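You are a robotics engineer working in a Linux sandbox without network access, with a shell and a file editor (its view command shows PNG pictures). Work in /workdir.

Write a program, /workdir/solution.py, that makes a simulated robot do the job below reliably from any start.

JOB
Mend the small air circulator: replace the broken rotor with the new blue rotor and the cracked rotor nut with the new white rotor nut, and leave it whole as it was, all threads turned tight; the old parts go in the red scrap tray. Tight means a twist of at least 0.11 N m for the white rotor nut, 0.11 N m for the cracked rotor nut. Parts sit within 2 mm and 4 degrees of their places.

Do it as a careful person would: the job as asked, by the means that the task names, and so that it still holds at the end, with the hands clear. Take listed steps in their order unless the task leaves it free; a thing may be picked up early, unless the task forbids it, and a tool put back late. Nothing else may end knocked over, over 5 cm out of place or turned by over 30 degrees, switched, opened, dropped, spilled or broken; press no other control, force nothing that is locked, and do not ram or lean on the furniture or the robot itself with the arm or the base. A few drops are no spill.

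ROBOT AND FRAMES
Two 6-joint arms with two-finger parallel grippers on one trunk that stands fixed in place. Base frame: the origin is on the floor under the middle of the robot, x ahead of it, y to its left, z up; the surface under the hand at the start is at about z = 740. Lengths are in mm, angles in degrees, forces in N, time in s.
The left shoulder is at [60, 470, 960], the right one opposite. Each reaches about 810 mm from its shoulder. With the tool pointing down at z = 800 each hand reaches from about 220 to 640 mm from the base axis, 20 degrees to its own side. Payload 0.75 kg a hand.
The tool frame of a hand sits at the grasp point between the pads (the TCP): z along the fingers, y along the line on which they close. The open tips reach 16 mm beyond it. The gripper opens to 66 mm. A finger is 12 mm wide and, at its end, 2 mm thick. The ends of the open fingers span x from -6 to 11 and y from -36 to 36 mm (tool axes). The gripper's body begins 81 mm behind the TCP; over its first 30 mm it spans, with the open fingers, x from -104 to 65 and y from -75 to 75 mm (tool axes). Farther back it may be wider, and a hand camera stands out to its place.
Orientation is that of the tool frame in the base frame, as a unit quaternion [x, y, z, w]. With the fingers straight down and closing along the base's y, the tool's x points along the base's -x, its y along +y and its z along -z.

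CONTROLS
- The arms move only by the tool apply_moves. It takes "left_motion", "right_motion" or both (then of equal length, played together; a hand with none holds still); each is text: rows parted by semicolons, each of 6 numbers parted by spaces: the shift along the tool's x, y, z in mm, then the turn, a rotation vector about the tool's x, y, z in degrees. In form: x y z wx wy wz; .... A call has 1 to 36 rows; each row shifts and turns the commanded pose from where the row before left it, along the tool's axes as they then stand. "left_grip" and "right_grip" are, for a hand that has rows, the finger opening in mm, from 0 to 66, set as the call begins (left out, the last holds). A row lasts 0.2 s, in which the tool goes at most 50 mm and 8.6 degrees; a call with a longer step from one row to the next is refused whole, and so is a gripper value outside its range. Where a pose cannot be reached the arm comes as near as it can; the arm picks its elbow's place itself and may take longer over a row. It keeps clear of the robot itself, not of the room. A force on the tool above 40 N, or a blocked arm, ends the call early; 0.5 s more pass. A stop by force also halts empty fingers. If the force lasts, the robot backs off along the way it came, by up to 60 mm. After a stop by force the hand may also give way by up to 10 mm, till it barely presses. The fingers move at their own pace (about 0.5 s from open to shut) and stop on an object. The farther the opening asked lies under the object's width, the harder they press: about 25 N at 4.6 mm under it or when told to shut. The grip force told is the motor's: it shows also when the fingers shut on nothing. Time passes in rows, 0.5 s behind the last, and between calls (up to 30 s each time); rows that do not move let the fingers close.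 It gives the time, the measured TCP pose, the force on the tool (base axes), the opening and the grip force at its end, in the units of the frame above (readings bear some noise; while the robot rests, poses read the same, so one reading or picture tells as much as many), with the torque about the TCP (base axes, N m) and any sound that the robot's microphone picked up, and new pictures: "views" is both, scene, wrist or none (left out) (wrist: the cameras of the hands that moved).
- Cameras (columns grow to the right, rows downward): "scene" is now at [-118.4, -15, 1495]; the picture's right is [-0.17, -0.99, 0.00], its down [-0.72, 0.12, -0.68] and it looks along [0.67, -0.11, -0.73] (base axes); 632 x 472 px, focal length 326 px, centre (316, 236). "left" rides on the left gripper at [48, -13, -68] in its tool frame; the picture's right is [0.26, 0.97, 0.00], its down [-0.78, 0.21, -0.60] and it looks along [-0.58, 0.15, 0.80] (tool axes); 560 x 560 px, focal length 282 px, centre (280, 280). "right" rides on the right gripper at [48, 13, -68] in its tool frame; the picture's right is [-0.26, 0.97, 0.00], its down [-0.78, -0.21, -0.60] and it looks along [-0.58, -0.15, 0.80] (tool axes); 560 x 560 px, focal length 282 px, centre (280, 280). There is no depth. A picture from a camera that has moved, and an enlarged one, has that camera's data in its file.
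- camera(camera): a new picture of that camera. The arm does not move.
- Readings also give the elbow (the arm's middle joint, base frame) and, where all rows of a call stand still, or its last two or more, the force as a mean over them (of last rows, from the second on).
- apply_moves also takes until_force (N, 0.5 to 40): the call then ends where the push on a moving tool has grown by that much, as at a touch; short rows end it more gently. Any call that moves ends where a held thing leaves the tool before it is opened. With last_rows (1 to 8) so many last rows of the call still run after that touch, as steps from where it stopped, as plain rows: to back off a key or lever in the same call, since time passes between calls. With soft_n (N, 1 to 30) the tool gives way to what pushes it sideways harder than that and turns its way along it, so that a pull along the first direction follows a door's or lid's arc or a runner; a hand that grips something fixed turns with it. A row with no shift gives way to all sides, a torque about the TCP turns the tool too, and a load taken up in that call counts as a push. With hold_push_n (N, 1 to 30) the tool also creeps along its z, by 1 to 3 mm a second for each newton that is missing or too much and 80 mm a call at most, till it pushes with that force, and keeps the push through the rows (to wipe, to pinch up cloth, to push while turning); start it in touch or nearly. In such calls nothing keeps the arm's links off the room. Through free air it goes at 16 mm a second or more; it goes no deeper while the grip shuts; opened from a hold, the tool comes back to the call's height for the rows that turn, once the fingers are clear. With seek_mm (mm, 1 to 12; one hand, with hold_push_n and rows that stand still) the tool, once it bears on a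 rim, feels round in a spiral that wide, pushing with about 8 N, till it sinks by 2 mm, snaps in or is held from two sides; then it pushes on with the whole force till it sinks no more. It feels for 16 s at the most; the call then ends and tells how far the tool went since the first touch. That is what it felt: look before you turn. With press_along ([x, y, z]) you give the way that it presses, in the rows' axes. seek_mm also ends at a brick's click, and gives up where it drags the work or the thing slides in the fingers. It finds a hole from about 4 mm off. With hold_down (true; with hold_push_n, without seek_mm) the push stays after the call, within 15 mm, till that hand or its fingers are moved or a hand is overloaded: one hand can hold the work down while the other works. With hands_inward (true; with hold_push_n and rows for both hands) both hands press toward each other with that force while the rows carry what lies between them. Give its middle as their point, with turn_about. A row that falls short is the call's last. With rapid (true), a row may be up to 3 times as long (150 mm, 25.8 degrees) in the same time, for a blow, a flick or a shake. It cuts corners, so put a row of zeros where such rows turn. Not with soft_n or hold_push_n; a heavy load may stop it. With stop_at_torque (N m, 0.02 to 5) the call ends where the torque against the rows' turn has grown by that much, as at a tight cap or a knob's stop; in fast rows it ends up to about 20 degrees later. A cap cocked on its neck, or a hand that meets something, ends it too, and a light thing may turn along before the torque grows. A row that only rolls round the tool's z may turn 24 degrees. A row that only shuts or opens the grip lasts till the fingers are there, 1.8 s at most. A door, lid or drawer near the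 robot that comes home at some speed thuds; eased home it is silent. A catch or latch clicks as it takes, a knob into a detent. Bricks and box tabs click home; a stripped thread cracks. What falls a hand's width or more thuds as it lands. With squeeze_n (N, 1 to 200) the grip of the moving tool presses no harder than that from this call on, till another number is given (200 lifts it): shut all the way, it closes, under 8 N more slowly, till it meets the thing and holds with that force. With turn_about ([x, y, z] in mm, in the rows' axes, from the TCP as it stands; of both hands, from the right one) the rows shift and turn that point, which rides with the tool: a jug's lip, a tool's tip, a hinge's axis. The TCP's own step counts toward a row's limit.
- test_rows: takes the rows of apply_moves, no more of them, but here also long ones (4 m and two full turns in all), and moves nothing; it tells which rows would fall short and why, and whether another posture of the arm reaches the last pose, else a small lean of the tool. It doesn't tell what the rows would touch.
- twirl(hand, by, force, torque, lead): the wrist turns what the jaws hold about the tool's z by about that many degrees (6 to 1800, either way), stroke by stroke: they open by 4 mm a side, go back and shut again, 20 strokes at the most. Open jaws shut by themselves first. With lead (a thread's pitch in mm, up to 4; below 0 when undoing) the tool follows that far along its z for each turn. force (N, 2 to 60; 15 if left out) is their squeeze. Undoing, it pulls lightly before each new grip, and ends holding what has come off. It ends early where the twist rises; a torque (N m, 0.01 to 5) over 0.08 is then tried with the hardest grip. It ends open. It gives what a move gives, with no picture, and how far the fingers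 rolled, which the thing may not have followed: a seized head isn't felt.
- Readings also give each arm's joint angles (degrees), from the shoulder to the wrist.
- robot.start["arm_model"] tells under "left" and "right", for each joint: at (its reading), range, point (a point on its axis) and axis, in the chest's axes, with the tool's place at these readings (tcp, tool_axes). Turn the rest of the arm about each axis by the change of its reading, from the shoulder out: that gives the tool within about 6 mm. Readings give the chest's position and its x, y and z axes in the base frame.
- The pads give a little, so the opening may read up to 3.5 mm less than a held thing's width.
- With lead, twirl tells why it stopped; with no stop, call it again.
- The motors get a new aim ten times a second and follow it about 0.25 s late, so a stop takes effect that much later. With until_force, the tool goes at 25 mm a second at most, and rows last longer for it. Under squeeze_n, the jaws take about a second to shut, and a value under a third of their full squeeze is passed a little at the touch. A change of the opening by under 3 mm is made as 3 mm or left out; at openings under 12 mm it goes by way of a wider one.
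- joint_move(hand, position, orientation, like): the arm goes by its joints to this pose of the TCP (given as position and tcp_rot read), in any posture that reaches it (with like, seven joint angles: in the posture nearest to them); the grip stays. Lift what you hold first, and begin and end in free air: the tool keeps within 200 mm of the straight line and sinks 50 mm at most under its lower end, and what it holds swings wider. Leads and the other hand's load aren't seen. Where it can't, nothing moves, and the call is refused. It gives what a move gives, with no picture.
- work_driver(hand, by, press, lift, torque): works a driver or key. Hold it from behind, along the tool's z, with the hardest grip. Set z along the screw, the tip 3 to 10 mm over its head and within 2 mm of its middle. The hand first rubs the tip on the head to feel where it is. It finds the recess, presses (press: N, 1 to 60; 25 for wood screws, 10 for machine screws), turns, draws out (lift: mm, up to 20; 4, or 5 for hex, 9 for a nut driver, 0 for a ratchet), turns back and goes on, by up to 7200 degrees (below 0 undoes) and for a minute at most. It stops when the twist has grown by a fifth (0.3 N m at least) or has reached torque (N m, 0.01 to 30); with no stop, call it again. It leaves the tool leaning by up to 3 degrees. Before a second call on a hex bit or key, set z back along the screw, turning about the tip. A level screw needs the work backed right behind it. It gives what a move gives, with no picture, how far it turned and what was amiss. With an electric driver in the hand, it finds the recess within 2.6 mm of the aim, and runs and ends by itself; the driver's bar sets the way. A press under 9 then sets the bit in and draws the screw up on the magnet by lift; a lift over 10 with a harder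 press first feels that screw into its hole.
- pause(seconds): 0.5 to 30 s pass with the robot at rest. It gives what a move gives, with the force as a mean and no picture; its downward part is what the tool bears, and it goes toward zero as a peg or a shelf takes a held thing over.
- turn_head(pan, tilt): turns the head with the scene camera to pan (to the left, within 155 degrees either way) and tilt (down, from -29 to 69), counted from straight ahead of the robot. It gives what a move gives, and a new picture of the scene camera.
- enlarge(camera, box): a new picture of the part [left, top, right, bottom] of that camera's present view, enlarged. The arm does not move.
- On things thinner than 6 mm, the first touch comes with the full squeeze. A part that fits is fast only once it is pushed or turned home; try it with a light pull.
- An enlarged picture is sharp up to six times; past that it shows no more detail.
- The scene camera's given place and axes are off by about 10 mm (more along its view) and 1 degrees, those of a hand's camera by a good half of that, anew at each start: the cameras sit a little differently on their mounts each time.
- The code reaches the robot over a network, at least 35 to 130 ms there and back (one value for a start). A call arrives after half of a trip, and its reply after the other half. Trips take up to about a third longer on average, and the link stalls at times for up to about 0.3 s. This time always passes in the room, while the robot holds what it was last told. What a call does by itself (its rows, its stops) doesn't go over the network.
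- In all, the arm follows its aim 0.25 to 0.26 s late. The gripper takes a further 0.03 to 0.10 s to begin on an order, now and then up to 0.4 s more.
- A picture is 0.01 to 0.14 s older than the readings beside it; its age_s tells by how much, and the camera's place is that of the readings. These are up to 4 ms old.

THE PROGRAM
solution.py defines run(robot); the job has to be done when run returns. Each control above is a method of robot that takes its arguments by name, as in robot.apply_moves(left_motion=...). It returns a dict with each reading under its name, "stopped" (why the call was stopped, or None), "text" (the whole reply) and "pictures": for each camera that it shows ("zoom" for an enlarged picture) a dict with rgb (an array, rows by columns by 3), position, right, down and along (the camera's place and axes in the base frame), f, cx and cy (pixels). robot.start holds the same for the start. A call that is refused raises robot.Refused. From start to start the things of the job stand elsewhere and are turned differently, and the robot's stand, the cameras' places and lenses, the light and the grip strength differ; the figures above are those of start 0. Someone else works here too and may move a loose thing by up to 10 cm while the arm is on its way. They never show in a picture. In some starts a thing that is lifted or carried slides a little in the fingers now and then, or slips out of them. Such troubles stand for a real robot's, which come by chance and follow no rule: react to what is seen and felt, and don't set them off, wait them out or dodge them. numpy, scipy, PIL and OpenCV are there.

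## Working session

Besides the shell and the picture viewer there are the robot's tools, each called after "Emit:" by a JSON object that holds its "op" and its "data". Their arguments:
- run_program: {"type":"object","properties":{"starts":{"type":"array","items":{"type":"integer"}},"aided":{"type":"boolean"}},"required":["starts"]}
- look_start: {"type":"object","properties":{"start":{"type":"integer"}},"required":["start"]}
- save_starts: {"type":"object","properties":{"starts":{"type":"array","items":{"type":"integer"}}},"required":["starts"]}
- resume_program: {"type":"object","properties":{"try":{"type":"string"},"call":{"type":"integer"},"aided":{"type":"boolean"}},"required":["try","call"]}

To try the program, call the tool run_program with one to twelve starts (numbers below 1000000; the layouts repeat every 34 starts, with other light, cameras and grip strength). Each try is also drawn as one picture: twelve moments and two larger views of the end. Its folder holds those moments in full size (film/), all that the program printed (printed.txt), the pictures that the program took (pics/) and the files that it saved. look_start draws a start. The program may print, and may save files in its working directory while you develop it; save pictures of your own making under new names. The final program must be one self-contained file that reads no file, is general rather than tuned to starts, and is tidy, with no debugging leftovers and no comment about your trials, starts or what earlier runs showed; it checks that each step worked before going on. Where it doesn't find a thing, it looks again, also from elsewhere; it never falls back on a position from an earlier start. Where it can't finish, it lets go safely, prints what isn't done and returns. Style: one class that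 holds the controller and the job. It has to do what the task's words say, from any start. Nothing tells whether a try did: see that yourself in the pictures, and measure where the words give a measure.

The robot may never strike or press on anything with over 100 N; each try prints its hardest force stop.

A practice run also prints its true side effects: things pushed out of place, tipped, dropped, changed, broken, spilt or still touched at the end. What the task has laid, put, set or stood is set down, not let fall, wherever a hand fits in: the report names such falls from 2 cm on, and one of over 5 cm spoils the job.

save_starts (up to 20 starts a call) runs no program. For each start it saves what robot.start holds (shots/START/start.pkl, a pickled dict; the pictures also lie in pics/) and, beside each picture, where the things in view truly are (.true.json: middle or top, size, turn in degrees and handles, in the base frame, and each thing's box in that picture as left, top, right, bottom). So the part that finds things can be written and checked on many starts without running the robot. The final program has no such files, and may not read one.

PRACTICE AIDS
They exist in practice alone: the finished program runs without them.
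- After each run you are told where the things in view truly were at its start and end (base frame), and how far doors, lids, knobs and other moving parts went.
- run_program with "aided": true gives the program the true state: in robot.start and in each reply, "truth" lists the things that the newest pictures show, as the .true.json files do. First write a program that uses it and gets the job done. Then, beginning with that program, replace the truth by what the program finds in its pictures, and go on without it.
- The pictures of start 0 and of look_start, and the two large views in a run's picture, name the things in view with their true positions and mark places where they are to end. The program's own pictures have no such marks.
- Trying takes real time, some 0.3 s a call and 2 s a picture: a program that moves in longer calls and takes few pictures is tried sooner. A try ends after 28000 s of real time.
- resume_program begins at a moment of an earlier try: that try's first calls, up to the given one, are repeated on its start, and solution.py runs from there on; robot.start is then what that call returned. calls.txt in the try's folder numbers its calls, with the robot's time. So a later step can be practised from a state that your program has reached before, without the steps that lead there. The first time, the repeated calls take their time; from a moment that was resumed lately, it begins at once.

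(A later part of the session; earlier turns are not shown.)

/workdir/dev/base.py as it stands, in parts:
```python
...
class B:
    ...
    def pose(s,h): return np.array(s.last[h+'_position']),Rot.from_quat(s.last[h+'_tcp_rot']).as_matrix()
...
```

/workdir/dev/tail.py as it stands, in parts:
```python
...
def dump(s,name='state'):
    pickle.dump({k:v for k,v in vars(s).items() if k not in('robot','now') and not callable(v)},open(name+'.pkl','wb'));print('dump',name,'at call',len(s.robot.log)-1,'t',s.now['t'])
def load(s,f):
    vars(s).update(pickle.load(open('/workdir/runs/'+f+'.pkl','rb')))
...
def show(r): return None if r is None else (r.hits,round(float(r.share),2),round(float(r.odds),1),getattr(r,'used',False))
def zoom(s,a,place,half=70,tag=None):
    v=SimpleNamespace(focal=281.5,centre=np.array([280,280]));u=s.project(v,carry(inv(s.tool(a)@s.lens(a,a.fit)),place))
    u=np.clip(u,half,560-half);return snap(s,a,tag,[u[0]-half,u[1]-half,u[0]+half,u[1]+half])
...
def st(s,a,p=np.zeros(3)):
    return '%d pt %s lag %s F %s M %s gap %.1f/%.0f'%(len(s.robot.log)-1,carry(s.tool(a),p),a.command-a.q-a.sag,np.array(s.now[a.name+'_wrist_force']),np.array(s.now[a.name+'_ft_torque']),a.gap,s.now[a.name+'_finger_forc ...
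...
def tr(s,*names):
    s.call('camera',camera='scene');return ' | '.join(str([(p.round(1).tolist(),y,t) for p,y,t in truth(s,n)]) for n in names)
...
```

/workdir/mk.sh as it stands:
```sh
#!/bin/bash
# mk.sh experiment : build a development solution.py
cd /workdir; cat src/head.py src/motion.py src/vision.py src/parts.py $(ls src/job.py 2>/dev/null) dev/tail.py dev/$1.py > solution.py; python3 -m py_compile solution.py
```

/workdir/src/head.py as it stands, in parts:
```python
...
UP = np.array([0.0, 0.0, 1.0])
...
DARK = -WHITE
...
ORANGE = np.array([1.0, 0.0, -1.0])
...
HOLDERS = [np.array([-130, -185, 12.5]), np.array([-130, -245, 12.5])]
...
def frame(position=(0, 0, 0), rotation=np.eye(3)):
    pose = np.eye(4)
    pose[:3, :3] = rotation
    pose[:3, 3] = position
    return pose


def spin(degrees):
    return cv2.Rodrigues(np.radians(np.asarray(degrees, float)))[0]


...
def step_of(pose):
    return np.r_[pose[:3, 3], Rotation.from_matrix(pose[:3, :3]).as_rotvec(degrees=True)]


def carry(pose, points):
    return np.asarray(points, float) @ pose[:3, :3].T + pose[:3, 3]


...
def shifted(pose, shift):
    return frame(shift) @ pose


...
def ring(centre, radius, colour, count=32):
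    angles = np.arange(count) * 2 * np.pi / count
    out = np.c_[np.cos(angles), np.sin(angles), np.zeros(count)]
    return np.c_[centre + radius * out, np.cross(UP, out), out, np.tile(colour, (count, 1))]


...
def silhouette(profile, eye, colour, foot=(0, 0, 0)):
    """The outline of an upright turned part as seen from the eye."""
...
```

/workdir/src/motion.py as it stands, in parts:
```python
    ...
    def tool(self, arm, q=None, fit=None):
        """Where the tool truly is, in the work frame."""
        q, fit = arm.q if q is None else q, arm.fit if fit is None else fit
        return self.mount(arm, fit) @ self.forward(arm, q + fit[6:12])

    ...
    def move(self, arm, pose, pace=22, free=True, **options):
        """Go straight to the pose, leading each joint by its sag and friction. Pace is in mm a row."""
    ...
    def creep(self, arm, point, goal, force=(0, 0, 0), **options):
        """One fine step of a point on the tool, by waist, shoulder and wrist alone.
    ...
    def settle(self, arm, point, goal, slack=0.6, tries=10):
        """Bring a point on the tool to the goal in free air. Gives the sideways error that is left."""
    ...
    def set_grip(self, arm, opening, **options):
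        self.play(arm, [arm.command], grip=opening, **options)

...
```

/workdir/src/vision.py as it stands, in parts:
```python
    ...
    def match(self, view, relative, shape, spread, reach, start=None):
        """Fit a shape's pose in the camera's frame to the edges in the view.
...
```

```bash
cd /workdir && cat src/vision.py src/parts.py
```

```text
    # ------------------------------------------------------------------ seeing

    def picture(self, camera, box=None):
        """A new white-balanced picture, in which the board's grey is about one."""
        if box is None:
            shot = self.call("camera", camera=camera)["pictures"][camera]
        else:
            shot = self.call("enlarge", camera=camera, box=[int(v) for v in box])["pictures"]["zoom"]
        return self.develop(camera, shot)

    def develop(self, camera, shot):
        image = cv2.GaussianBlur(shot["rgb"].astype(np.float32), (0, 0), 0.7)
        if camera not in self.greys:
            pixels = image[::4, ::4].reshape(-1, 3)
            level = pixels.mean(1)
            pixels = pixels[(level > 60) & (level < 215)]
            tint = np.ptp(pixels, axis=1) / pixels.mean(1)
            self.greys[camera] = np.median(pixels[tint <= np.percentile(tint, 30)], axis=0)
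        axes = Rotation.from_matrix(np.transpose([shot["right"], shot["down"], shot["along"]])).as_matrix()
        return SimpleNamespace(image=image / self.greys[camera], focal=shot["f"], camera=camera,
                               centre=np.array([shot["cx"], shot["cy"]]), size=np.array(image.shape[1::-1]),
                               pose=frame(shot["position"] - self.origin, axes),
                               hidden=np.zeros(image.shape[:2], np.uint8))

    def look(self, arm, box=None):
        """A picture from the hand's camera, with its calibrated pose and the fingers masked."""
        return self.place_view(arm, self.picture(arm.name, box))

    def place_view(self, arm, view):
        lens = self.lens(arm, arm.fit)
        view.pose, view.q = self.tool(arm) @ lens, arm.q
        for side in (1, -1):
            corners = carry(inv(lens), (FINGER_HULL + [0, arm.gap / 2, 0]) * [1, side, 1])
            corners[:, 2] = np.maximum(corners[:, 2], 5)
            cv2.fillConvexPoly(view.hidden, cv2.convexHull(self.project(view, corners).astype(np.int32)), 1)
        return view

    @staticmethod
    def project(view, points):
        """Pixels for points given in the camera's frame."""
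        return points[..., :2] / np.maximum(points[..., 2:], 1) * view.focal + view.centre

    @staticmethod
    def sample(image, pixels):
        pixels = np.clip(pixels - 0.5, -9, 9999).astype(np.float32)
        return cv2.remap(image, pixels, None, cv2.INTER_LINEAR, borderMode=cv2.BORDER_REPLICATE)

    def shown(self, view, pixels):
        """Which pixels lie in the picture and clear of the fingers."""
        inside = ((pixels > 3) & (pixels < view.size - 3)).all(-1)
        index = np.clip(pixels, 0, view.size - 1).astype(int)
        return inside & (view.hidden[index[..., 1], index[..., 0]] == 0)

    def take_grey(self, view):
        """Renew the white balance from the bare board, wherever the view shows enough of it."""
        x, y = np.meshgrid(np.arange(-165, 130, 8.0), np.arange(-290, 260, 8.0))
        pixels = self.project(view, carry(inv(view.pose), np.dstack([x, y, 0 * x])))
        colours = self.sample(view.image, pixels)[self.shown(view, pixels) & (np.hypot(x, y) > 130)]
        tints = np.log(colours + 0.02) - np.log(colours + 0.02).mean(1, keepdims=True)
        colours = colours[(np.abs(tints).max(1) < 0.2) & (colours.mean(1) > 0.5) & (colours.mean(1) < 1.5)]
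        if len(colours) > 150:
            grey = np.median(colours, axis=0)
            self.greys[view.camera] = self.greys[view.camera] * grey
            view.image = view.image / grey

    def blob_map(self, view, colour, centre, radius, span, cell=2.0):
        """How well a level disc of this colour and size stands out, on a grid around the centre."""
        margin = int(3 * radius / cell)
        steps = np.arange(-int(span / cell) - margin, int(span / cell) + margin + 1) * cell
        x, y = np.meshgrid(steps, steps)
        places = np.dstack([x, y, 0 * x]) + centre
        pixels = self.project(view, carry(inv(view.pose), places))
        layer = self.sample(view.image, pixels) @ colour
        score = (cv2.GaussianBlur(layer, (0, 0), 0.55 * radius / cell)
                 - cv2.GaussianBlur(layer, (0, 0), 1.4 * radius / cell)) * self.shown(view, pixels)
        return score[margin:-margin, margin:-margin], places[margin:-margin, margin:-margin]

    def find_edges(self, view, relative, outline, reach):
        """Search across each point of the outline for the place where its colour ends."""
        points = carry(relative, outline[:, :3])
        pixels = self.project(view, points)
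        tangents, outs = (self.project(view, points + 0.01 * outline[:, k:k + 3] @ relative[:3, :3].T) - pixels
                          for k in (3, 6))
        normals = np.c_[-tangents[:, 1], tangents[:, 0]] / (norm(tangents, axis=1)[:, None] + 1e-12)
        normals *= np.sign((outs * normals).sum(1))[:, None]
        offsets = np.arange(-reach - 3, reach + 3.01, 0.5)
        colours = self.sample(view.image, pixels[:, None] + normals[:, None] * offsets[:, None])
        profiles = (colours * outline[:, None, 9:]).sum(2)
        drops = (profiles[:, :-6] - profiles[:, 6:])[:, 3:-3]
        best = (drops * (1 - 0.3 * (offsets[6:-6] / reach) ** 2)).argmax(1)
        window = best[:, None] + np.arange(2, 11)
        weights = np.maximum(np.take_along_axis(-np.gradient(profiles, axis=1), window, 1), 0) ** 2 + 1e-12
        found = pixels + normals * ((weights * offsets[window]).sum(1) / weights.sum(1))[:, None]
        visible = self.shown(view, pixels) & (points[:, 2] > 15)
        return found, normals, visible, visible & (drops.max(1) > 0.07) & self.shown(view, found)

    def match(self, view, relative, shape, spread, reach, start=None):
        """Fit a shape's pose in the camera's frame to the edges in the view.

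        The spread (deviations or a covariance, in the shape's frame) tells how sure the given pose is.
        """
        prior = inv(spread if np.ndim(spread) == 2 else np.diag(np.square(spread)))
        step = np.zeros(6) if start is None else start
        reaches = [max(2.0, reach * 0.65 ** k) for k in range(int(np.log(reach / 2) / 0.43) + 3)]
        for reach in reaches:
            outline = shape(inv(relative @ nudge(step))[:3, 3])
            found, normals, visible, good = self.find_edges(view, relative @ nudge(step), outline, reach)

            def misses(x):
                pixels = self.project(view, carry(relative @ nudge(x), outline[good, :3]))
                return ((pixels - found[good]) * normals[good]).sum(1)

            scale = max(0.5, reach / 5)
            for _ in range(4):
                miss, jacobian = slopes(misses, step)
                weights = 1 / (scale ** 2 + miss ** 2) / 3
                information = jacobian.T @ (jacobian * weights[:, None])
                step = step - np.linalg.solve(information + prior, jacobian.T @ (weights * miss) + prior @ step)
        pose = relative @ nudge(step)
        miss, jacobian = slopes(lambda x: misses(step_of(nudge(step) @ nudge(x))), np.zeros(6))
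        weights = 1 / (scale ** 2 + miss ** 2) / 3
        hits = int((np.abs(miss) < 1).sum())
        return SimpleNamespace(pose=pose, hits=hits, share=hits / max(visible.sum(), 1), odds=step @ prior @ step,
                               information=jacobian.T @ (jacobian * weights[:, None]),
                               gradient=jacobian.T @ (weights * miss))

    # ------------------------------------------------------------------ calibrating

    def seen_from(self, arm, q, fit):
        """The work frame in the camera's frame; without joint angles, the tool's frame in it."""
        lens = self.lens(arm, fit)
        return inv(lens if q is None else self.tool(arm, q, fit) @ lens)

    def expected(self, arm, q):
        """What seen_from gives with the present calibration, and the covariance of that."""
        relative = self.seen_from(arm, q, arm.fit)
        jacobian = slopes(lambda fit: step_of(inv(relative) @ self.seen_from(arm, q, fit)), arm.fit)[1]
        return relative, jacobian @ arm.doubt @ jacobian.T + self.view_noise(relative, q)

    @staticmethod
    def view_noise(relative, q):
        """The scatter that no calibration explains, as a covariance in the seen frame."""
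        if q is None:
            return np.diag(np.square([0.4, 0.4, 0.4, 0.4, 0.4, 0.4]))
        ahead = relative.copy()
        ahead[2, 3] -= 80
        jacobian = slopes(lambda x: step_of(inv(ahead) @ nudge(x) @ ahead), np.zeros(6))[1]
        return jacobian @ np.diag(VIEW_NOISE ** 2) @ jacobian.T

    def learn(self, arm, q, result):
        """Add a matched view to the arm's calibration, and fit the calibration to all views."""
        damping = inv(np.eye(6) + result.information @ self.view_noise(result.pose, q))
        arm.views.append((q, inv(result.pose), damping @ result.information, damping @ result.gradient))
        for _ in range(2):
            information, gradient = np.diag(FIT_SPREAD ** -2), arm.fit / FIT_SPREAD ** 2
            for q, back, weight, pull in arm.views:
                miss, jacobian = slopes(lambda fit: step_of(back @ self.seen_from(arm, q, fit)), arm.fit)
                information = information + jacobian.T @ weight @ jacobian
                gradient = gradient + jacobian.T @ (weight @ miss + pull)
            arm.doubt = inv(information)
            arm.fit = arm.fit - arm.doubt @ gradient

    def sight_fingers(self, arm, view):
        """Find the camera's place on the hand from the outline of the open fingers."""
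        outline = np.vstack([
            edge(*(ends + [0, arm.gap / 2, 0]) * [1, side, 1], np.multiply(out, [1, side, 1]), DARK, count)
            for ends, out, count in zip(FINGER_EDGES, ([1, 1, 0], [0, -1, 1], [-1, -1, 0]), (20, 6, 30))
            for side in (1, -1)])
        shade = SimpleNamespace(**vars(view))
        shade.image, shade.hidden = np.minimum(view.image, 0.75), 0 * view.hidden
        relative, spread = self.expected(arm, None)
        result = max((self.match(shade, relative, lambda eye: outline, spread, reach) for reach in (60, 35, 15)),
                     key=lambda result: result.hits)
        if result.share > 0.75:
            self.learn(arm, None, result)
        return result

    def sight_fan(self, arm, view=None):
        """Match the fan and the board in a view from the hand, and learn from it. Tells whether it fitted."""
        view = view or self.look(arm)
        self.take_grey(view)
        relative, spread = self.expected(arm, view.q)
        marks = self.fixed_outline(view.pose[:3, 3])[::5, :3]
        marks = marks[self.shown(view, self.project(view, carry(relative, marks)))]
        if len(marks) < 6:
            return None
        jacobian = slopes(lambda x: self.project(view, carry(relative @ nudge(x), marks)).ravel(), np.zeros(6))[1]
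        blur = np.sqrt(np.percentile(((jacobian @ spread) * jacobian).sum(1), 80))
        start = self.first_guess(view, relative, spread) if blur > 3 and self.closed() else None
        result = self.match(view, relative, self.fixed_outline, 2 * spread, np.clip(3 * blur, 5, 12), start)
        if result.hits > 40 and result.share > 0.5 and result.odds < 25:
            self.learn(arm, view.q, result)
            result.used = True
        return result

    def first_guess(self, view, relative, spread):
        """A first step toward the fan's pose in the view, from the coloured hub and pins."""
        marks, pixels = [], []
        for colour, centre, radius in self.coloured_marks():
            score, places = self.blob_map(view, colour, centre, radius, 55, 1.5)
            best = np.unravel_index(score.argmax(), score.shape)
            if score[best] > 0.12:
                marks.append(centre)
                pixels.append(self.project(view, carry(relative, places[best])))
        step = np.zeros(6)
        for scale in (40, 20, 10, 5, 3, 3) if marks else ():
            miss, jacobian = slopes(
                lambda x: (self.project(view, carry(relative @ nudge(x), marks)) - pixels).ravel(), step)
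            weights = np.repeat(1 / (1 + (norm(miss.reshape(-1, 2), axis=1) / scale) ** 2), 2) / 9
            step = step - np.linalg.solve(jacobian.T @ (jacobian * weights[:, None]) + inv(spread),
                                          jacobian.T @ (weights * miss) + inv(spread) @ step)
        return step

    @staticmethod
    def coloured_marks():
        return [(TEAL, GUARD_SEAT + 39 * UP, 21)] + [(ORANGE, seat + 21 * UP, 9) for seat in PIN_SEATS]

    def find_fan(self):
        """Find the fan with the head's camera and put the work frame there."""
        self.call("turn_head", pan=-8, tilt=50)
        view = self.picture("scene", [96, 71, 536, 401])
        middle = np.array([480.0, -130, 0])
        maps = [self.blob_map(view, colour, centre + middle, radius, 280, 3)
                for colour, centre, radius in self.coloured_marks()]
        score = np.prod([np.clip(score, 0, 0.4) for score, _ in maps], axis=0)
        best = np.unravel_index(score.argmax(), score.shape)
        self.origin = self.origin + maps[0][1][best] * [1, 1, 0]
        return score[best] ** (1 / 3)

    # ------------------------------------------------------------------ the parts

    def make_parts(self):
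        self.pins = [SimpleNamespace(name="guard pin", pose=frame(seat), fitted=True) for seat in PIN_SEATS]
        self.guard = SimpleNamespace(name="guard", pose=frame(GUARD_SEAT), fitted=True)

    def closed(self):
        return self.guard.fitted and all(pin.fitted for pin in self.pins)

    def fixed_outline(self, eye):
        """The edges of all that stands at a known place just now."""
        (x0, y0), (x1, y1) = BOARD
        rows = [edge([x1, y0, 0], [x1, y1, 0], [1, 0, 0], DARK, 75),
                edge([x0, y0, 0], [x1, y0, 0], [0, -1, 0], DARK, 33),
                edge([x0, y1, 0], [x1, y1, 0], [0, 1, 0], DARK, 33)]
        rows += [ring(hole, 2.75, DARK, 12) for hole in HOLDERS]
        if self.guard.fitted:
            rows += [ring(105.6 * UP, 82.1, WHITE, 120), silhouette([(20.9, 130), (20.9, 135.6)], eye, TEAL)]
        for pin, seat in zip(self.pins, PIN_SEATS):
            if pin.fitted:
                rows.append(silhouette([(8.5, 22), (8.5, 24.3)], eye, ORANGE, seat))
        return np.vstack(rows)
```

```bash
cd /workdir && cat dev/tail.py dev/geo.py mont.py; cat dev/x4.py
```

```text
import pickle, sys, time, traceback
np.set_printoptions(precision=2,suppress=True,linewidth=200)
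class Logged:
    def __init__(self, robot):
        self._r=robot; self.start=robot.start; self.Refused=robot.Refused
        self.log=[('start',{},self._strip(robot.start),None)]; self.tag=None
    def _strip(self,r):
        d=dict(r)
        if d.get('pictures'): d['pictures']={c:{k:v for k,v in p.items() if k!='rgb'} for c,p in d['pictures'].items()}
        return d
    def __getattr__(self,n):
        f=getattr(self._r,n)
        def g(**k):
            r=f(**k); self.log.append((n,k,self._strip(r),self.tag))
            if r.get('stopped'): print('  STOP',len(self.log)-1,n,r['stopped'])
            return r
        return g
    def save(self): pickle.dump(self.log,open('log.pkl','wb'))
def dump(s,name='state'):
    pickle.dump({k:v for k,v in vars(s).items() if k not in('robot','now') and not callable(v)},open(name+'.pkl','wb'));print('dump',name,'at call',len(s.robot.log)-1,'t',s.now['t'])
def load(s,f):
    vars(s).update(pickle.load(open('/workdir/runs/'+f+'.pkl','rb')))
def truth(s,name):
    return [(np.array(t['centre'])-s.true0,t['yaw'],t['tilt']) for t in s.robot.log[-1][2].get('truth',[]) if t['name']==name and 'centre' in t]
def run(robot):
    r=Logged(robot); out=sys.stdout; sys.stdout=open('out.txt','w',buffering=1); t0=time.time()
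    try: main(Mender(r))
    except Exception: traceback.print_exc(file=sys.stdout)
    finally: print('real time',round(time.time()-t0),'cpu',round(time.process_time()));r.save(); sys.stdout.close(); sys.stdout=out
def show(r): return None if r is None else (r.hits,round(float(r.share),2),round(float(r.odds),1),getattr(r,'used',False))
def zoom(s,a,place,half=70,tag=None):
    v=SimpleNamespace(focal=281.5,centre=np.array([280,280]));u=s.project(v,carry(inv(s.tool(a)@s.lens(a,a.fit)),place))
    u=np.clip(u,half,560-half);return snap(s,a,tag,[u[0]-half,u[1]-half,u[0]+half,u[1]+half])
def snap(s,a,tag,box=None):
    v=s.look(a,box);v.tool=s.tool(a);v.gap=arm_gap=a.gap
    if tag:
        cv2.imwrite('v_'+tag+'.png',np.clip(v.image*s.greys[a.name],0,255)[...,::-1].astype(np.uint8));pickle.dump({k:x for k,x in vars(v).items() if k!='image'}|{'grey':s.greys[a.name]},open('v_'+tag+'.pkl','wb'))
    return v
def st(s,a,p=np.zeros(3)):
    return '%d pt %s lag %s F %s M %s gap %.1f/%.0f'%(len(s.robot.log)-1,carry(s.tool(a),p),a.command-a.q-a.sag,np.array(s.now[a.name+'_wrist_force']),np.array(s.now[a.name+'_ft_torque']),a.gap,s.now[a.name+'_finger_force'])
def holding(p,point,heading,lean):
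    return aim(p,heading,lean)@frame(-np.array(point,float))
def tr(s,*names):
    s.call('camera',camera='scene');return ' | '.join(str([(p.round(1).tolist(),y,t) for p,y,t in truth(s,n)]) for n in names)
def wind(s,a,q,point,force):
    pose,J=s.forward(a,q+a.fit[6:12],True);J=J[:3]+np.radians(np.cross(J[3:].T,pose[:3,:3]@point)).T
    return np.degrees(J.T@force)/STIFFNESS
def calib(s,a,views):
    az=s.azimuth(a,np.zeros(3))
    for i,(turn,back,z,lean) in enumerate(views):
        for pull in range(0,300,10):
            T=aim(z*UP-back*along(az+turn)-pull*along(az),az+turn,lean)
            if s.joints_for(a,T) is not None: break
        s.travel(a,T,grip=66);v=s.look(a)
        if i==0: s.take_grey(v);print('fingers',show(s.sight_fingers(a,v)),a.fit[:6]);v.hidden[:]=0;s.place_view(a,v)
        print(i,show(s.sight_fan(a,v)),end=' ')
    print(a.fit)
RV=[(0,70,250,0),(0,50,200,20),(70,60,200,0),(-70,60,200,0)]
LV=[(0,170,250,5),(0,120,220,25),(40,150,200,5)]
def begin(s):
    s.true0=np.array([t['centre'] for t in s.now['truth'] if t['name']=='small fan body'][0])*[1,1,0]+[0,0,749]
    for a in s.arms: s.park(a)
    print(s.find_fan(),s.origin,s.true0)
import pickle,sys
src=''.join(open('/workdir/src/'+f+'.py').read() for f in ('head','motion','vision','parts'))
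exec(src)
np.set_printoptions(precision=2,suppress=True,linewidth=200)
from scipy.optimize import least_squares
M=Mender.__new__(Mender)
def V(run,tag):
    d=pickle.load(open(f'/workdir/runs/{run}/v_{tag}.pkl','rb'));v=SimpleNamespace(**d)
    v.bgr=cv2.imread(f'/workdir/runs/{run}/v_{tag}.png');v.image=(v.bgr[...,::-1]/v.grey).astype(np.float32);return v
def draw(v,P,pose=np.eye(4),col=(0,255,0),im=None):
    im=v.bgr.copy() if im is None else im
    for u in M.project(v,carry(inv(v.pose)@pose,np.asarray(P)[:,:3])):
        if abs(u).max()<3000: cv2.circle(im,(int(u[0]),int(u[1])),1,col,-1)
    return im
def tri(*obs):
    f=least_squares(lambda p:np.concatenate([M.project(v,carry(inv(v.pose),p))-u for v,u in obs]),obs[0][0].pose[:3,3]+obs[0][0].pose[:3,2]*100);return f.x,np.abs(f.fun).max().round(1)
def onplane(v,u,k,val):
    d=v.pose[:3,:3]@np.r_[(np.array(u)-v.centre)/v.focal,1];p=v.pose[:3,3];return p+d*(val-p[k])/d[k]
def sheet(ims,cols,sc=1):
    ims=[cv2.resize(i,(int(560*sc),int(560*sc)),interpolation=cv2.INTER_AREA) for i in ims];ims+=[0*ims[0]]*(-len(ims)%cols)
    cv2.imwrite('/workdir/pics/m.png',np.vstack([np.hstack(ims[i:i+cols]) for i in range(0,len(ims),cols)]))
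def fitshape(vs,shape,g,sg,poses=None,free=[.3,.3,.3,.01,.01,.01],reaches=(14,10,7,5,3,3)):
    """fit shape parameters g (shape(g,eye)->outline) and a small nudge for each view"""
    g0=np.array(g,float);n=len(g0);x=np.r_[g0,np.zeros(6*len(vs))];x0=x.copy();sig=np.r_[sg,np.tile(free,len(vs))];poses=poses or [np.eye(4)]*len(vs)
    for reach in reaches:
        H=np.diag(sig**-2);b=(x-x0)/sig**2;st=[]
        for i,(v,P) in enumerate(zip(vs,poses)):
            k=np.r_[np.arange(n),n+6*i+np.arange(6)];rel=inv(v.pose)@P;y=x[k];R=rel@nudge(y[n:]);eye=inv(R)[:3,3];o=shape(y[:n],eye)
            f,nn,vis,good=M.find_edges(v,R,o,reach);u=M.project(v,carry(R,o[good,:3]));r=((u-f[good])*nn[good]).sum(1);J=[]
            for j in range(n+6):
                z=y.copy();z[j]+=.02;o2=shape(z[:n],eye) if j<n else o;u2=M.project(v,carry(rel@nudge(z[n:]),o2[:,:3]))
                m=norm(o2[None,:,:3]-o[good,None,:3],axis=2).argmin(1);d=((u2[m]-u)*nn[good]).sum(1)/.02
                J.append(np.where(norm(o2[m,:3]-o[good,:3],axis=1)<.3,d,0))
            J=np.array(J).T;w=1/(max(.7,reach/4)**2+r**2)/2;H[np.ix_(k,k)]+=J.T@(J*w[:,None]);b[k]+=J.T@(w*r);st.append((good.sum(),(abs(r)<1.5).sum()))
        x=x-np.linalg.solve(H,b)
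    print('g',x[:n],'sd',np.sqrt(np.diag(inv(H)))[:n],np.array(st).T);return x[:n],[P@nudge(x[n+6*i:n+6*i+6]) for i,P in enumerate(poses)]
import sys
from PIL import Image, ImageDraw
def mont(out,files,cols=2,scale=1):
    ims=[Image.open(f).convert('RGB') for f in files]
    ims=[i.resize((int(i.width*scale),int(i.height*scale)),Image.LANCZOS) for i in ims]
    w=max(i.width for i in ims);h=max(i.height for i in ims)
    W=Image.new('RGB',(w*cols,h*((len(ims)+cols-1)//cols)))
    for k,i in enumerate(ims):
        ImageDraw.Draw(i).text((3,3),files[k].replace('runs/','').replace('/pics',''),fill=(0,255,0))
        W.paste(i,(w*(k%cols),h*(k//cols)))
    W.save(out)
if __name__=='__main__':
    mont('/workdir/pics/m.png',sys.argv[3:],int(sys.argv[1]),float(sys.argv[2]))
def main(s):
    begin(s);a=s.right;b=s.left
    calib(s,a,RV);s.park(a);calib(s,b,LV);dump(s,'cal')
    az=s.azimuth(b,np.zeros(3));H=np.array([0,0,136.])-4*along(az);tip=np.array([11,0,16.])
    s.travel(b,holding(H+25*UP,tip,az,48),height=230,grip=0);s.move(b,holding(H+2*UP,tip,az,48))
    for f in (6,15,22): s.creep(b,tip,carry(s.tool(b),tip)*[0,0,1]+H*[1,1,0]-.3*UP,force=-f*UP);print(st(s,b,tip))
    P=PIN_SEATS[0]+23.7*UP;G=np.array([2,0,9.5]);hd,lean=0,10
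    s.travel(a,holding(P+14*UP,G,hd,lean),height=170,grip=28)
    s.move(a,holding(P,G,hd,lean));s.settle(a,G,P,.8,4)
    s.set_grip(a,0);print(st(s,a,G));dump(s,'g')
    if a.gap>19: return
    w=wind(s,a,a.q,G,UP)
    for f in range(1,32):
        p=carry(s.tool(a),G);q=s.joints_for(a,holding(P*[1,1,0]+p[2]*UP,G,hd,lean))
        s.play(a,s.spaced(a,[q+a.sag+w*f+[0,-.55,0,0,0,0]]))
        p=carry(s.tool(a),G);print('R',f,round(p[2]-P[2],1),s.now['right_wrist_force'][2],s.now['left_wrist_force'][2])
        if p[2]>P[2]+10: break
    print('T',tr(s,'guard pin','small fan body'))
```

View /workdir/start0/pics/000_scene.png

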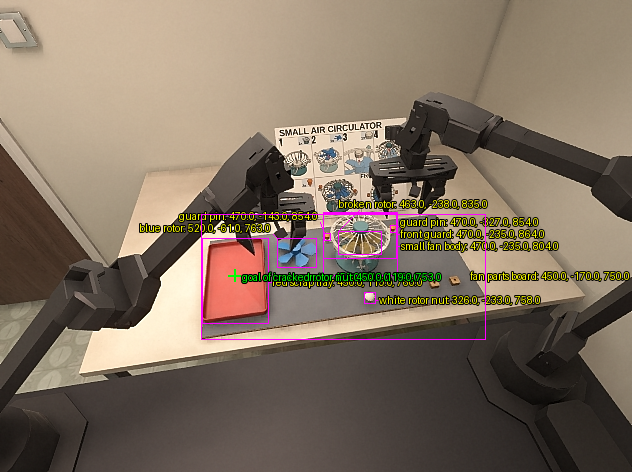

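```bash
cd /workdir && cat dev/x1.py dev/x2.py dev/x3.py dev/x5.py dev/g1.py; ls runs; python3 -c "
import json
d=json.load(open('shots/0/pics/000_scene.true.json')) if False else None
"; ls shots/0 shots/0/pics; cat shots/0/pics/*scene.true.json | head -c 5000
```

```text
def show(r): return None if r is None else (r.hits,round(r.share,2),round(r.odds,1),getattr(r,'used',False))
def main(s):
    for a in s.arms: s.park(a)
    print(s.find_fan(),s.origin)
    a=s.right;az=s.azimuth(a,np.zeros(3))
    for i,(turn,back,z,lean) in enumerate([(0,70,250,0),(0,50,200,20),(55,60,200,0),(-55,60,200,0),(-100,50,220,0),(100,50,220,0),(0,30,190,3)]):
        for pull in range(0,100,10):
            T=aim(z*UP-back*along(az+turn)-pull*along(az),az+turn,lean)
            if s.joints_for(a,T) is not None: break
        s.travel(a,T);v=s.look(a)
        if i==0: s.take_grey(v);print('fingers',show(s.sight_fingers(a,v)),a.fit[:6]);v.hidden[:]=0;s.place_view(a,v)
        print(i,pull,step_of(inv(T)@s.tool(a)),show(s.sight_fan(a,v)),a.fit,a.sag)
    for hd in (-100,-30,30):
        s.travel(a,aim(HOLDERS[0]*[1,1,0]+[0,-30,100]-50*along(hd),hd,10));print('h',show(s.sight_fan(a)),a.fit)
    print(np.sqrt(np.diag(a.doubt)))
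    s.park(a);a=s.left;az=s.azimuth(a,np.zeros(3))
    for i,(turn,back,z,lean) in enumerate([(0,170,250,5),(0,120,220,25),(40,150,200,5),(-40,150,200,5),(0,200,190,10)]):
        for pull in range(0,300,10):
            T=aim(z*UP-back*along(az+turn)-pull*along(az),az+turn,lean)
            if s.joints_for(a,T) is not None: break
        s.travel(a,T);v=s.look(a)
        if i==0: s.take_grey(v);print('fingers',show(s.sight_fingers(a,v)),a.fit[:6]);v.hidden[:]=0;s.place_view(a,v)
        print(i,pull,step_of(inv(T)@s.tool(a)),show(s.sight_fan(a,v)),a.fit,a.sag)
    print(np.sqrt(np.diag(a.doubt)))
    s.park(a);dump(s)
def main(s):
    load(s,'010_start0/state');s.true0=np.array([470,-235,749]);a=s.right
    P=PIN_SEATS[0]+23.7*UP;G=np.array([2,0,9.5]);hd,lean=0,15
    s.travel(a,holding(P+30*UP,G,hd,lean),height=180,grip=66);print(show(s.sight_fan(a)))
    s.move(a,holding(P+14*UP,G,hd,lean),grip=28);print(st(s,a,G))
    s.move(a,holding(P,G,hd,lean));print(st(s,a,G))
    s.settle(a,G,P,.8);print(st(s,a,G))
    s.set_grip(a,0);print(st(s,a,G));zoom(s,a,P,90,'g1');dump(s,'g')
    if a.gap>19: return
    for f in (1,2,3,4,5,6,8,10):
        s.creep(a,G,carry(s.tool(a),G)*[0,0,1]+P*[1,1,0]+2*UP,force=f*UP);print(f,st(s,a,G))
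        if carry(s.tool(a),G)[2]>P[2]+7: break
    zoom(s,a,P,90,'g2');print(truth(s,'guard pin'),truth(s,'small fan body'));dump(s,'h')
    if truth(s,'small fan body')[0][2]>1: return
    s.move(a,holding(P+40*UP,G,hd,lean),free=False);print(st(s,a,G));zoom(s,a,carry(s.tool(a),G)-8*UP,70,'g3');print(truth(s,'guard pin'),truth(s,'small fan body'))
    if truth(s,'small fan body')[0][2]>1: return
    s.travel(a,holding(HOLDERS[0]+50*UP,G,40,15),height=160);zoom(s,a,carry(s.tool(a),G)-12*UP,70,'g5');print(truth(s,'guard pin'))
    dump(s)
def main(s):
    load(s,'012_start0/g');s.true0=np.array([470,-235,749]);a=s.right
    P=PIN_SEATS[0]+23.7*UP;G=np.array([2,0,9.5]);hd,lean=0,15
    p=carry(s.tool(a),G);T0=s.tool(a)
    for f in (2,4,6):
        for turn in (25,-25,0):
            p[2]=carry(s.tool(a),G)[2]
            qs=[]
            T1=frame(p)@frame(rotation=spin([0,0,turn]))@frame(-carry(T0,G))@T0
            q1=s.joints_for(a,T1);q0=a.q
            for u in np.linspace(0,1,9)[1:]:
                q=q0+(q1-q0)*u;T=s.tool(a,q);T=shifted(T,p-carry(T,G));q=s.joints_for(a,T)
                qs.append(q+a.sag+wind(s,a,q,G,f*UP)+[0,-.5,0,0,0,0])
            s.play(a,s.spaced(a,qs));print(f,turn,st(s,a,G))
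        print(tr(s,'guard pin','small fan body'))
        if carry(s.tool(a),G)[2]>P[2]+8: break
    zoom(s,a,P,90,'g2')
def main(s):
    begin(s);a=s.right
    calib(s,a,RV);dump(s,'cal')
    P=PIN_SEATS[0]+23.7*UP;G=np.array([2,0,9.5]);hd,lean=0,10
    s.travel(a,holding(P+14*UP,G,hd,lean),height=170,grip=28)
    s.move(a,holding(P,G,hd,lean));s.settle(a,G,P,.8,4)
    s.set_grip(a,0);print(st(s,a,G));dump(s,'g')
    if a.gap>19: return
    for z in (0,1.5,3,4.5,6,7.5,9,11,13,16,19,22,26,30):
        s.move(a,holding(P+z*UP,G,hd,lean),free=False) if 0 else None
    q0=a.q.copy();c0=a.command.copy();w=wind(s,a,q0,G,UP)
    for f in range(1,26):
        p=carry(s.tool(a),G);q=s.joints_for(a,holding(P*[1,1,0]+p[2]*UP,G,hd,lean))
        s.play(a,s.spaced(a,[q+a.sag+w*f+[0,-.55,0,0,0,0]]))
        p=carry(s.tool(a),G);print('R',f,round(p[2]-P[2],1),s.now['right_wrist_force'][2])
        if p[2]>P[2]+16: break
    print('T',tr(s,'guard pin','small fan body'))
exec(open('/workdir/dev/geo.py').read())
vs=[V('011_start0',t) for t in ('pin0','pin1','pin2','g0')]
def shape(g,eye): return silhouette([(g[0],g[1]),(g[0],g[2]),(g[3],g[2]+.01),(g[3],g[4]),(g[5],g[6])],eye,ORANGE)
g,P=fitshape(vs,shape,[7,9,21,8.5,24,4,25],[1,2,2,.5,1,2,.3],[frame(PIN_SEATS[0])]*4)
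print([p[:3,3] for p in P])
sheet([draw(v,shape(g,carry(inv(p),v.pose[:3,3])),p) for v,p in zip(vs,P)][:3],3)
k=560/392
a,b,c=vs[:3]
print('wall top outer +x',tri((b,np.array([706-392,513-392])*k),(c,np.array([1074-784,518-392])*k)))
print('wall top inner +x',tri((b,np.array([719-392,617-392])*k),(c,np.array([1086-784,609-392])*k)))
print('wall top -x',tri((a,np.array([79,552-392])*k),(b,np.array([452-392,585-392])*k),(c,np.array([876-784,559-392])*k)))
print('wall top -x inner',tri((a,np.array([233,511-392])*k),(b,np.array([500-392,675-392])*k),(c,np.array([906-784,655-392])*k)))
003_start0
004_start0
005_start0
005_start1
005_start3
005_start5
006_start0
006_start3
007_start0
008_start0
009_start0
010_start0
010_start3
011_start0
012_start0
013_start0
014_start1
014_start13
014_start35
014_start6
014_start69
015_start10
015_start12
015_start2
015_start32
015_start34
015_start4
015_start5
015_start68
015_start8
015_start9
016_start103
016_start137
016_start15
016_start19
016_start25
016_start29
016_start40
016_start47
016_start49
016_start53
016_start59
016_start63
shots/0:
pics
start.pkl

shots/0/pics:
000_left.json
000_left.png
000_left.true.json
000_right.json
000_right.png
000_right.true.json
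000_scene.json
000_scene.png
000_scene.true.json
{"time_s": 0.0, "things": [{"name": "blue rotor", "centre": [520.0, -61.0, 763.0], "size": [118.0, 121.0, 28.0], "yaw": -90.0, "tilt": 0, "foot_top_z": [749.0, 777.0], "box": [277, 238, 316, 267]}, {"name": "front guard", "centre": [470.0, -235.0, 864.0], "size": [202.0, 164.0, 42.0], "yaw": -90.0, "tilt": 0, "foot_top_z": [843.0, 885.0], "box": [323, 213, 396, 258]}, {"name": "white rotor nut", "centre": [326.0, -233.0, 758.0], "size": [26.0, 26.0, 18.0], "yaw": 18.0, "tilt": 0, "foot_top_z": [749.0, 767.0], "box": [364, 292, 375, 303]}, {"name": "guard pin", "centre": [470.0, -143.0, 854.0], "size": [17.0, 17.0, 25.0], "yaw": -90.0, "tilt": 0, "foot_top_z": [842.0, 867.0], "box": [324, 233, 330, 240]}, {"name": "guard pin", "centre": [470.0, -327.0, 854.0], "size": [17.0, 17.0, 25.0], "yaw": -90.0, "tilt": 0, "foot_top_z": [842.0, 867.0], "box": [390, 225, 396, 232]}, {"name": "broken rotor", "centre": [463.0, -238.0, 835.0], "size": [118.0, 106.0, 28.0], "yaw": -90.0, "tilt": 0, "foot_top_z": [821.0, 849.0], "box": [338, 231, 381, 254]}, {"name": "cracked rotor nut", "centre": [470.0, -235.0, 858.0], "size": [26.0, 26.0, 18.0], "yaw": -90.0, "tilt": 0, "foot_top_z": [849.0, 867.0]}, {"name": "red scrap tray", "top": [450.0, 119.0, 753.0], "size": [156.0, 252.0], "yaw": -90.0}, {"name": "small fan body", "centre": [470.0, -235.0, 804.0], "size": [204.0, 198.0, 110.0], "yaw": -90.0, "tilt": 0, "foot_top_z": [749.0, 859.0], "box": [323, 212, 397, 275]}, {"name": "red scrap tray", "centre": [450.0, 119.0, 760.0], "size": [164.0, 260.0, 22.0], "yaw": -90.0, "tilt": 0, "foot_top_z": [749.0, 771.0], "box": [202, 238, 268, 323]}, {"name": "fan parts board", "centre": [450.0, -170.0, 750.0], "size": [750.0, 330.0, 21.0], "yaw":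 -90.0, "tilt": 0, "foot_top_z": [740.0, 761.0], "box": [201, 214, 485, 339]}]}
```

```bash
cd /workdir && ls pics runs/003_start0/pics runs/004_start0/pics runs/005_start0/pics runs/006_start0/pics runs/011_start0 runs/012_start0 | head -120
```

```text
pics:
m.png
m0.png

runs/003_start0/pics:
000_left.json
000_left.png
000_right.json
000_right.png
000_scene.json
000_scene.png
004_scene.json
004_scene.png
005_zoom.json
005_zoom.png
006_zoom.json
006_zoom.png
007_zoom.json
007_zoom.png
008_zoom.json
008_zoom.png
009_zoom.json
009_zoom.png
010_right.json
010_right.png
010_scene.json
010_scene.png
011_zoom.json
011_zoom.png
012_right.json
012_right.png
012_scene.json
012_scene.png
013_right.json
013_right.png
013_scene.json
013_scene.png
014_right.json
014_right.png
014_scene.json
014_scene.png
015_right.json
015_right.png
015_scene.json
015_scene.png
016_right.json
016_right.png
016_scene.json
016_scene.png
017_left.json
017_left.png
017_scene.json
017_scene.png
018_left.json
018_left.png
018_scene.json
018_scene.png

runs/004_start0/pics:
000_left.json
000_left.png
000_right.json
000_right.png
000_scene.json
000_scene.png

runs/005_start0/pics:
000_left.json
000_left.png
000_right.json
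000_right.png
000_scene.json
000_scene.png
003_right.json
003_right.png
005_right.json
005_right.png
006_right.json
006_right.png
007_right.json
007_right.png
008_right.json
008_right.png
010_right.json
010_right.png
011_right.json
011_right.png
012_right.json
012_right.png
014_right.json
014_right.png
015_right.json
015_right.png
016_right.json
016_right.png
018_right.json
018_right.png
019_right.json
019_right.png
021_right.json
021_right.png
022_right.json
022_right.png
023_right.json
023_right.png
025_right.json
025_right.png
026_right.json
026_right.png
027_right.json
027_right.png
029_right.json
029_right.png
030_right.json
030_right.png
031_right.json
031_right.png
033_right.json
033_right.png
034_right.json
```

```bash
cd /workdir && python3 mont.py 3 0.8 runs/003_start0/pics/00[5-9]_zoom.png runs/003_start0/pics/011_zoom.png
```

```text
(no output)
```

View /workdir/pics/m.png

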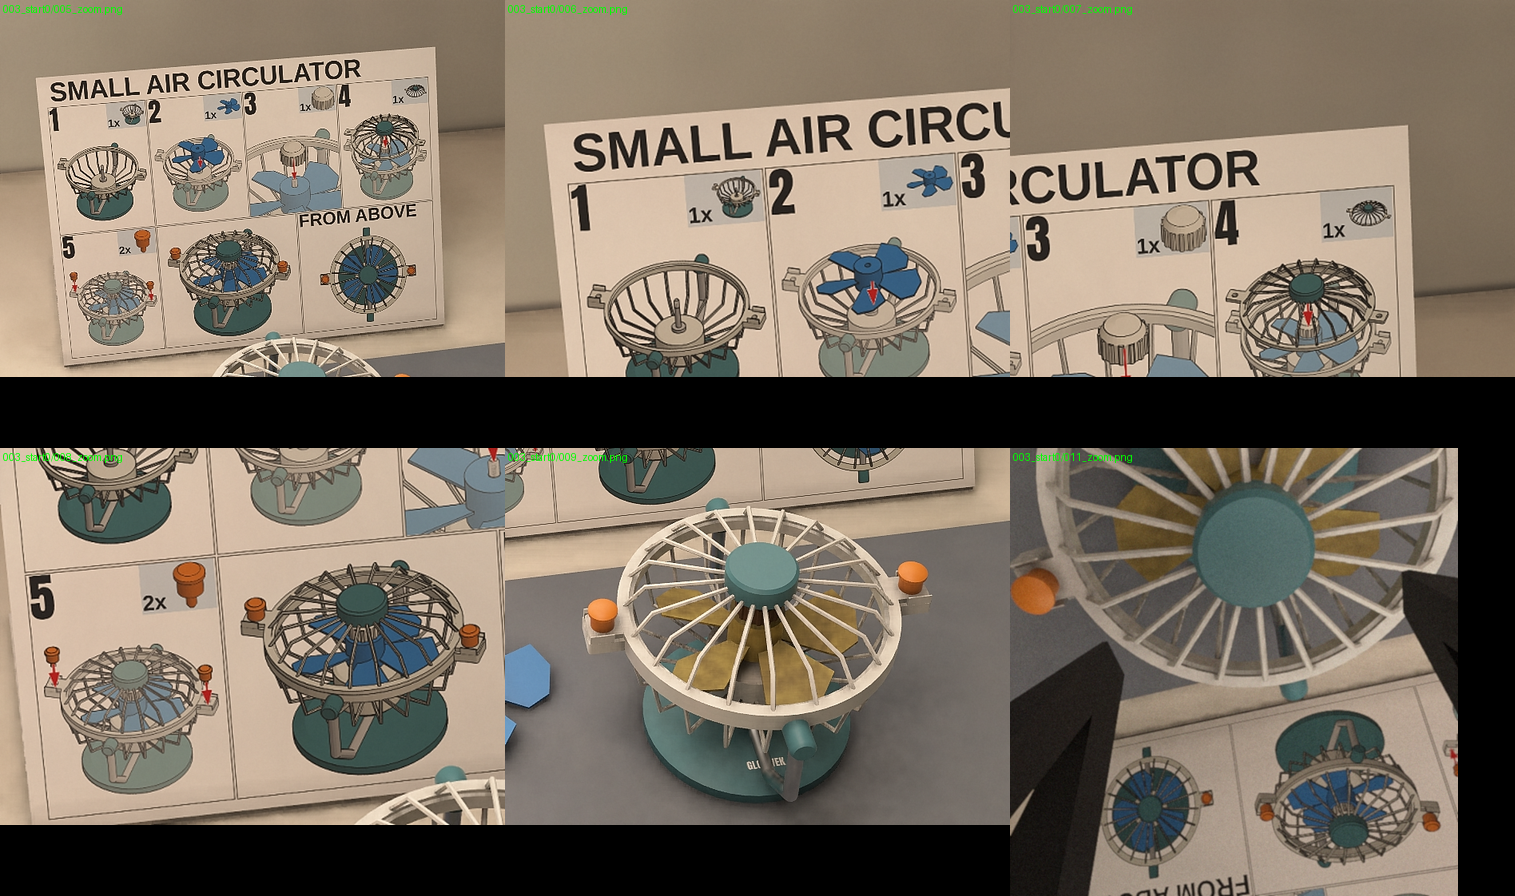

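```bash
cd /workdir && cat > dev/x6.py <<'E'
def pinshape(eye): return np.vstack([silhouette([(1.6,0),(2.5,1.2),(2.5,13.1),(7,13.11),(7,22),(8.4,22.01),(8.4,24.3),(6,25.2)],eye,ORANGE)])
def main(s):
    load(s,'012_start0/state');s.true0=np.array([470,-235,749]);a=s.right
    G=np.array([2,0,9.5]);print(st(s,a,G),tr(s,'guard pin'))
    T=s.tool(a);held=inv(T)@frame(carry(T,G)-23.7*UP)
    v=zoom(s,a,carry(T,G)-15*UP,70,'a')
    r=s.match(v,inv(v.pose)@T@held,pinshape,[2,2,1,4,4,.01],30);print(show(r));P=v.pose@r.pose;print(step_of(P),np.sqrt(np.diag(inv(r.information+np.diag([1,1,1,.1,.1,100])))))
    held=inv(T)@P;H=HOLDERS[0]
    want=frame(H+8*UP,spin([0,0,0]))
    s.move(a,want@inv(held));s.settle(a,held[:3,3],H+5*UP);print(st(s,a,held[:3,3]))
    v=zoom(s,a,H+6*UP,70,'b');T=s.tool(a)
    r=s.match(v,inv(v.pose)@T@held,pinshape,[1,1,1,2,2,.01],12);print(show(r),step_of(v.pose@r.pose));held=inv(T)@v.pose@r.pose
    r=s.match(v,inv(v.pose)@frame(H),lambda e:ring(0*UP,2.75,DARK,24),[2,2,.1,.01,.01,.01],25);H=(v.pose@r.pose)[:3,3];print(show(r),H)
    tip=held[:3,3];s.settle(a,tip,H+2*UP);print(st(s,a,tip));zoom(s,a,H+6*UP,70,'c')
    for z,f in ((-2,0),(-5,1),(-9,2),(-13,3),(-13,6)):
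        s.creep(a,tip,H+z*UP,force=-f*UP);print(z,f,st(s,a,tip))
    zoom(s,a,H+6*UP,70,'d')
    s.set_grip(a,28);print(tr(s,'guard pin'));s.move(a,shifted(s.tool(a),40*UP),free=False);zoom(s,a,H+6*UP,70,'e');print(tr(s,'guard pin'));dump(s)
E
./mk.sh x6
```

```text
(no output)
```

Emit:
{"op": "resume_program", "data": {"try": "runs/012_start0", "call": 71, "aided": true}}

```text
start 0: the program ran to its end; ended at 164 s after 36 calls; force stops 0; side effects: none; picture: runs/017_start0/film.png
truly, at the start (base frame, mm): blue rotor middle [520.0, -61.0, 763.0], turned -90.0 degrees; front guard middle [470.0, -235.0, 864.0], turned -90.0 degrees; white rotor nut middle [326.0, -233.0, 758.0], turned 18.0 degrees; guard pin middle [470.0, -143.0, 854.0], turned -90.0 degrees; guard pin middle [470.0, -327.0, 854.0], turned -90.0 degrees; broken rotor middle [463.0, -238.0, 835.0], turned -90.0 degrees; cracked rotor nut middle [470.0, -235.0, 858.0], turned -90.0 degrees; red scrap tray top [450.0, 119.0, 753.0], turned -90.0 degrees; small fan body middle [470.0, -235.0, 804.0], turned -90.0 degrees; red scrap tray middle [450.0, 119.0, 760.0], turned -90.0 degrees; fan parts board middle [450.0, -170.0, 750.0], turned -90.0 degrees
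truly, at the end (base frame, mm): blue rotor middle [520.0, -61.0, 763.0], turned -90.0 degrees; front guard middle [468.0, -239.0, 864.0], turned -92.0 degrees; white rotor nut middle [326.0, -233.0, 758.0], turned 18.0 degrees; guard pin middle [471.0, -148.0, 854.0], turned -92.0 degrees; guard pin middle [340.0, -420.0, 762.0], turned -57.0 degrees; broken rotor middle [460.0, -243.0, 835.0], turned -92.0 degrees; red scrap tray top [450.0, 119.0, 753.0], turned -90.0 degrees; small fan body middle [467.0, -239.0, 804.0], turned -92.0 degrees; fan parts board middle [450.0, -170.0, 750.0], turned -90.0 degrees; small air circulator leaflet middle [754.0, -249.0, 873.0], turned -91.0 degrees; red scrap tray middle [450.0, 119.0, 760.0], turned -90.0 degrees
```

```bash
cd /workdir && R=$(ls -d runs/* | tail -1); cat $R/out.txt; python3 mont.py 3 0.7 $R/v_?.png
```

```text
0 pt [-127.75 -185.04   62.69] lag [0.2  0.5  0.6  0.02 0.29 0.15] F [ 1.8 -0.1  1.7] M [-0.01  0.05  0.05] gap 15.6/25 [([1.0, 88.0, 105.0], -92.0, 0), ([-128.0, -186.0, 51.0], -50.0, 5)]
(23, 0.59, 5.4, False)
[-126.89 -186.77   40.23    0.39   -6.79   -0.  ] [0.12 0.09 0.18 0.28 0.38 0.1 ]
13 pt [-127.9  -184.95   18.27] lag [-0.33  0.69 -0.    0.    0.58  0.  ] F [-0.5  0.7  2.3] M [-0.01  0.07 -0.01] gap 15.6/25
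(20, 0.51, 0.1, False) [-127.91 -184.82   18.16    0.21    0.6     0.07]
(6, 0.25, 0.0, False) [-130.   -185.15   12.5 ]
24 pt [-129.47 -184.75   14.26] lag [-0.38 -0.33 -0.    0.    0.36  0.  ] F [ 1.5 -0.1 -1.4] M [-0.03  0.01 -0.07] gap 15.6/25
-2 0 26 pt [-127.77 -184.63   11.96] lag [ 0.2   0.84 -0.03 -0.32  0.22  0.04] F [-2.9 -1.1 10.6] M [-0.05  0.15 -0.07] gap 15.6/25
-5 1 27 pt [-128.04 -183.72    7.87] lag [-0.23  0.65  0.03 -0.75  0.32  0.47] F [-1.5  0.9  4.3] M [ 0.07  0.15 -0.06] gap 15.6/25
-9 2 28 pt [-128.16 -183.43    5.58] lag [-0.51  1.11  0.01 -0.54  0.14 -0.03] F [-5.5  0.2 16.6] M [-0.03  0.21 -0.04] gap 15.6/25
-13 3 29 pt [-127.64 -183.32    4.67] lag [-0.21  1.71  0.18 -0.97 -0.64  0.69] F [-6.   1.4 23. ] M [0.1  0.18 0.01] gap 15.7/25
-13 6 30 pt [-127.3  -183.94    3.68] lag [-0.54  1.78  0.25 -0.26 -0.1  -0.26] F [-6.5  0.6 23.6] M [ 0.    0.17 -0.03] gap 15.5/25
[([1.0, 87.0, 105.0], -92.0, 0), ([-130.0, -185.0, 13.0], -57.0, 0)]
[([1.0, 87.0, 105.0], -92.0, 0), ([-130.0, -185.0, 13.0], -57.0, 0)]
dump state at call 36 t 163.7
real time 27 cpu 1
```

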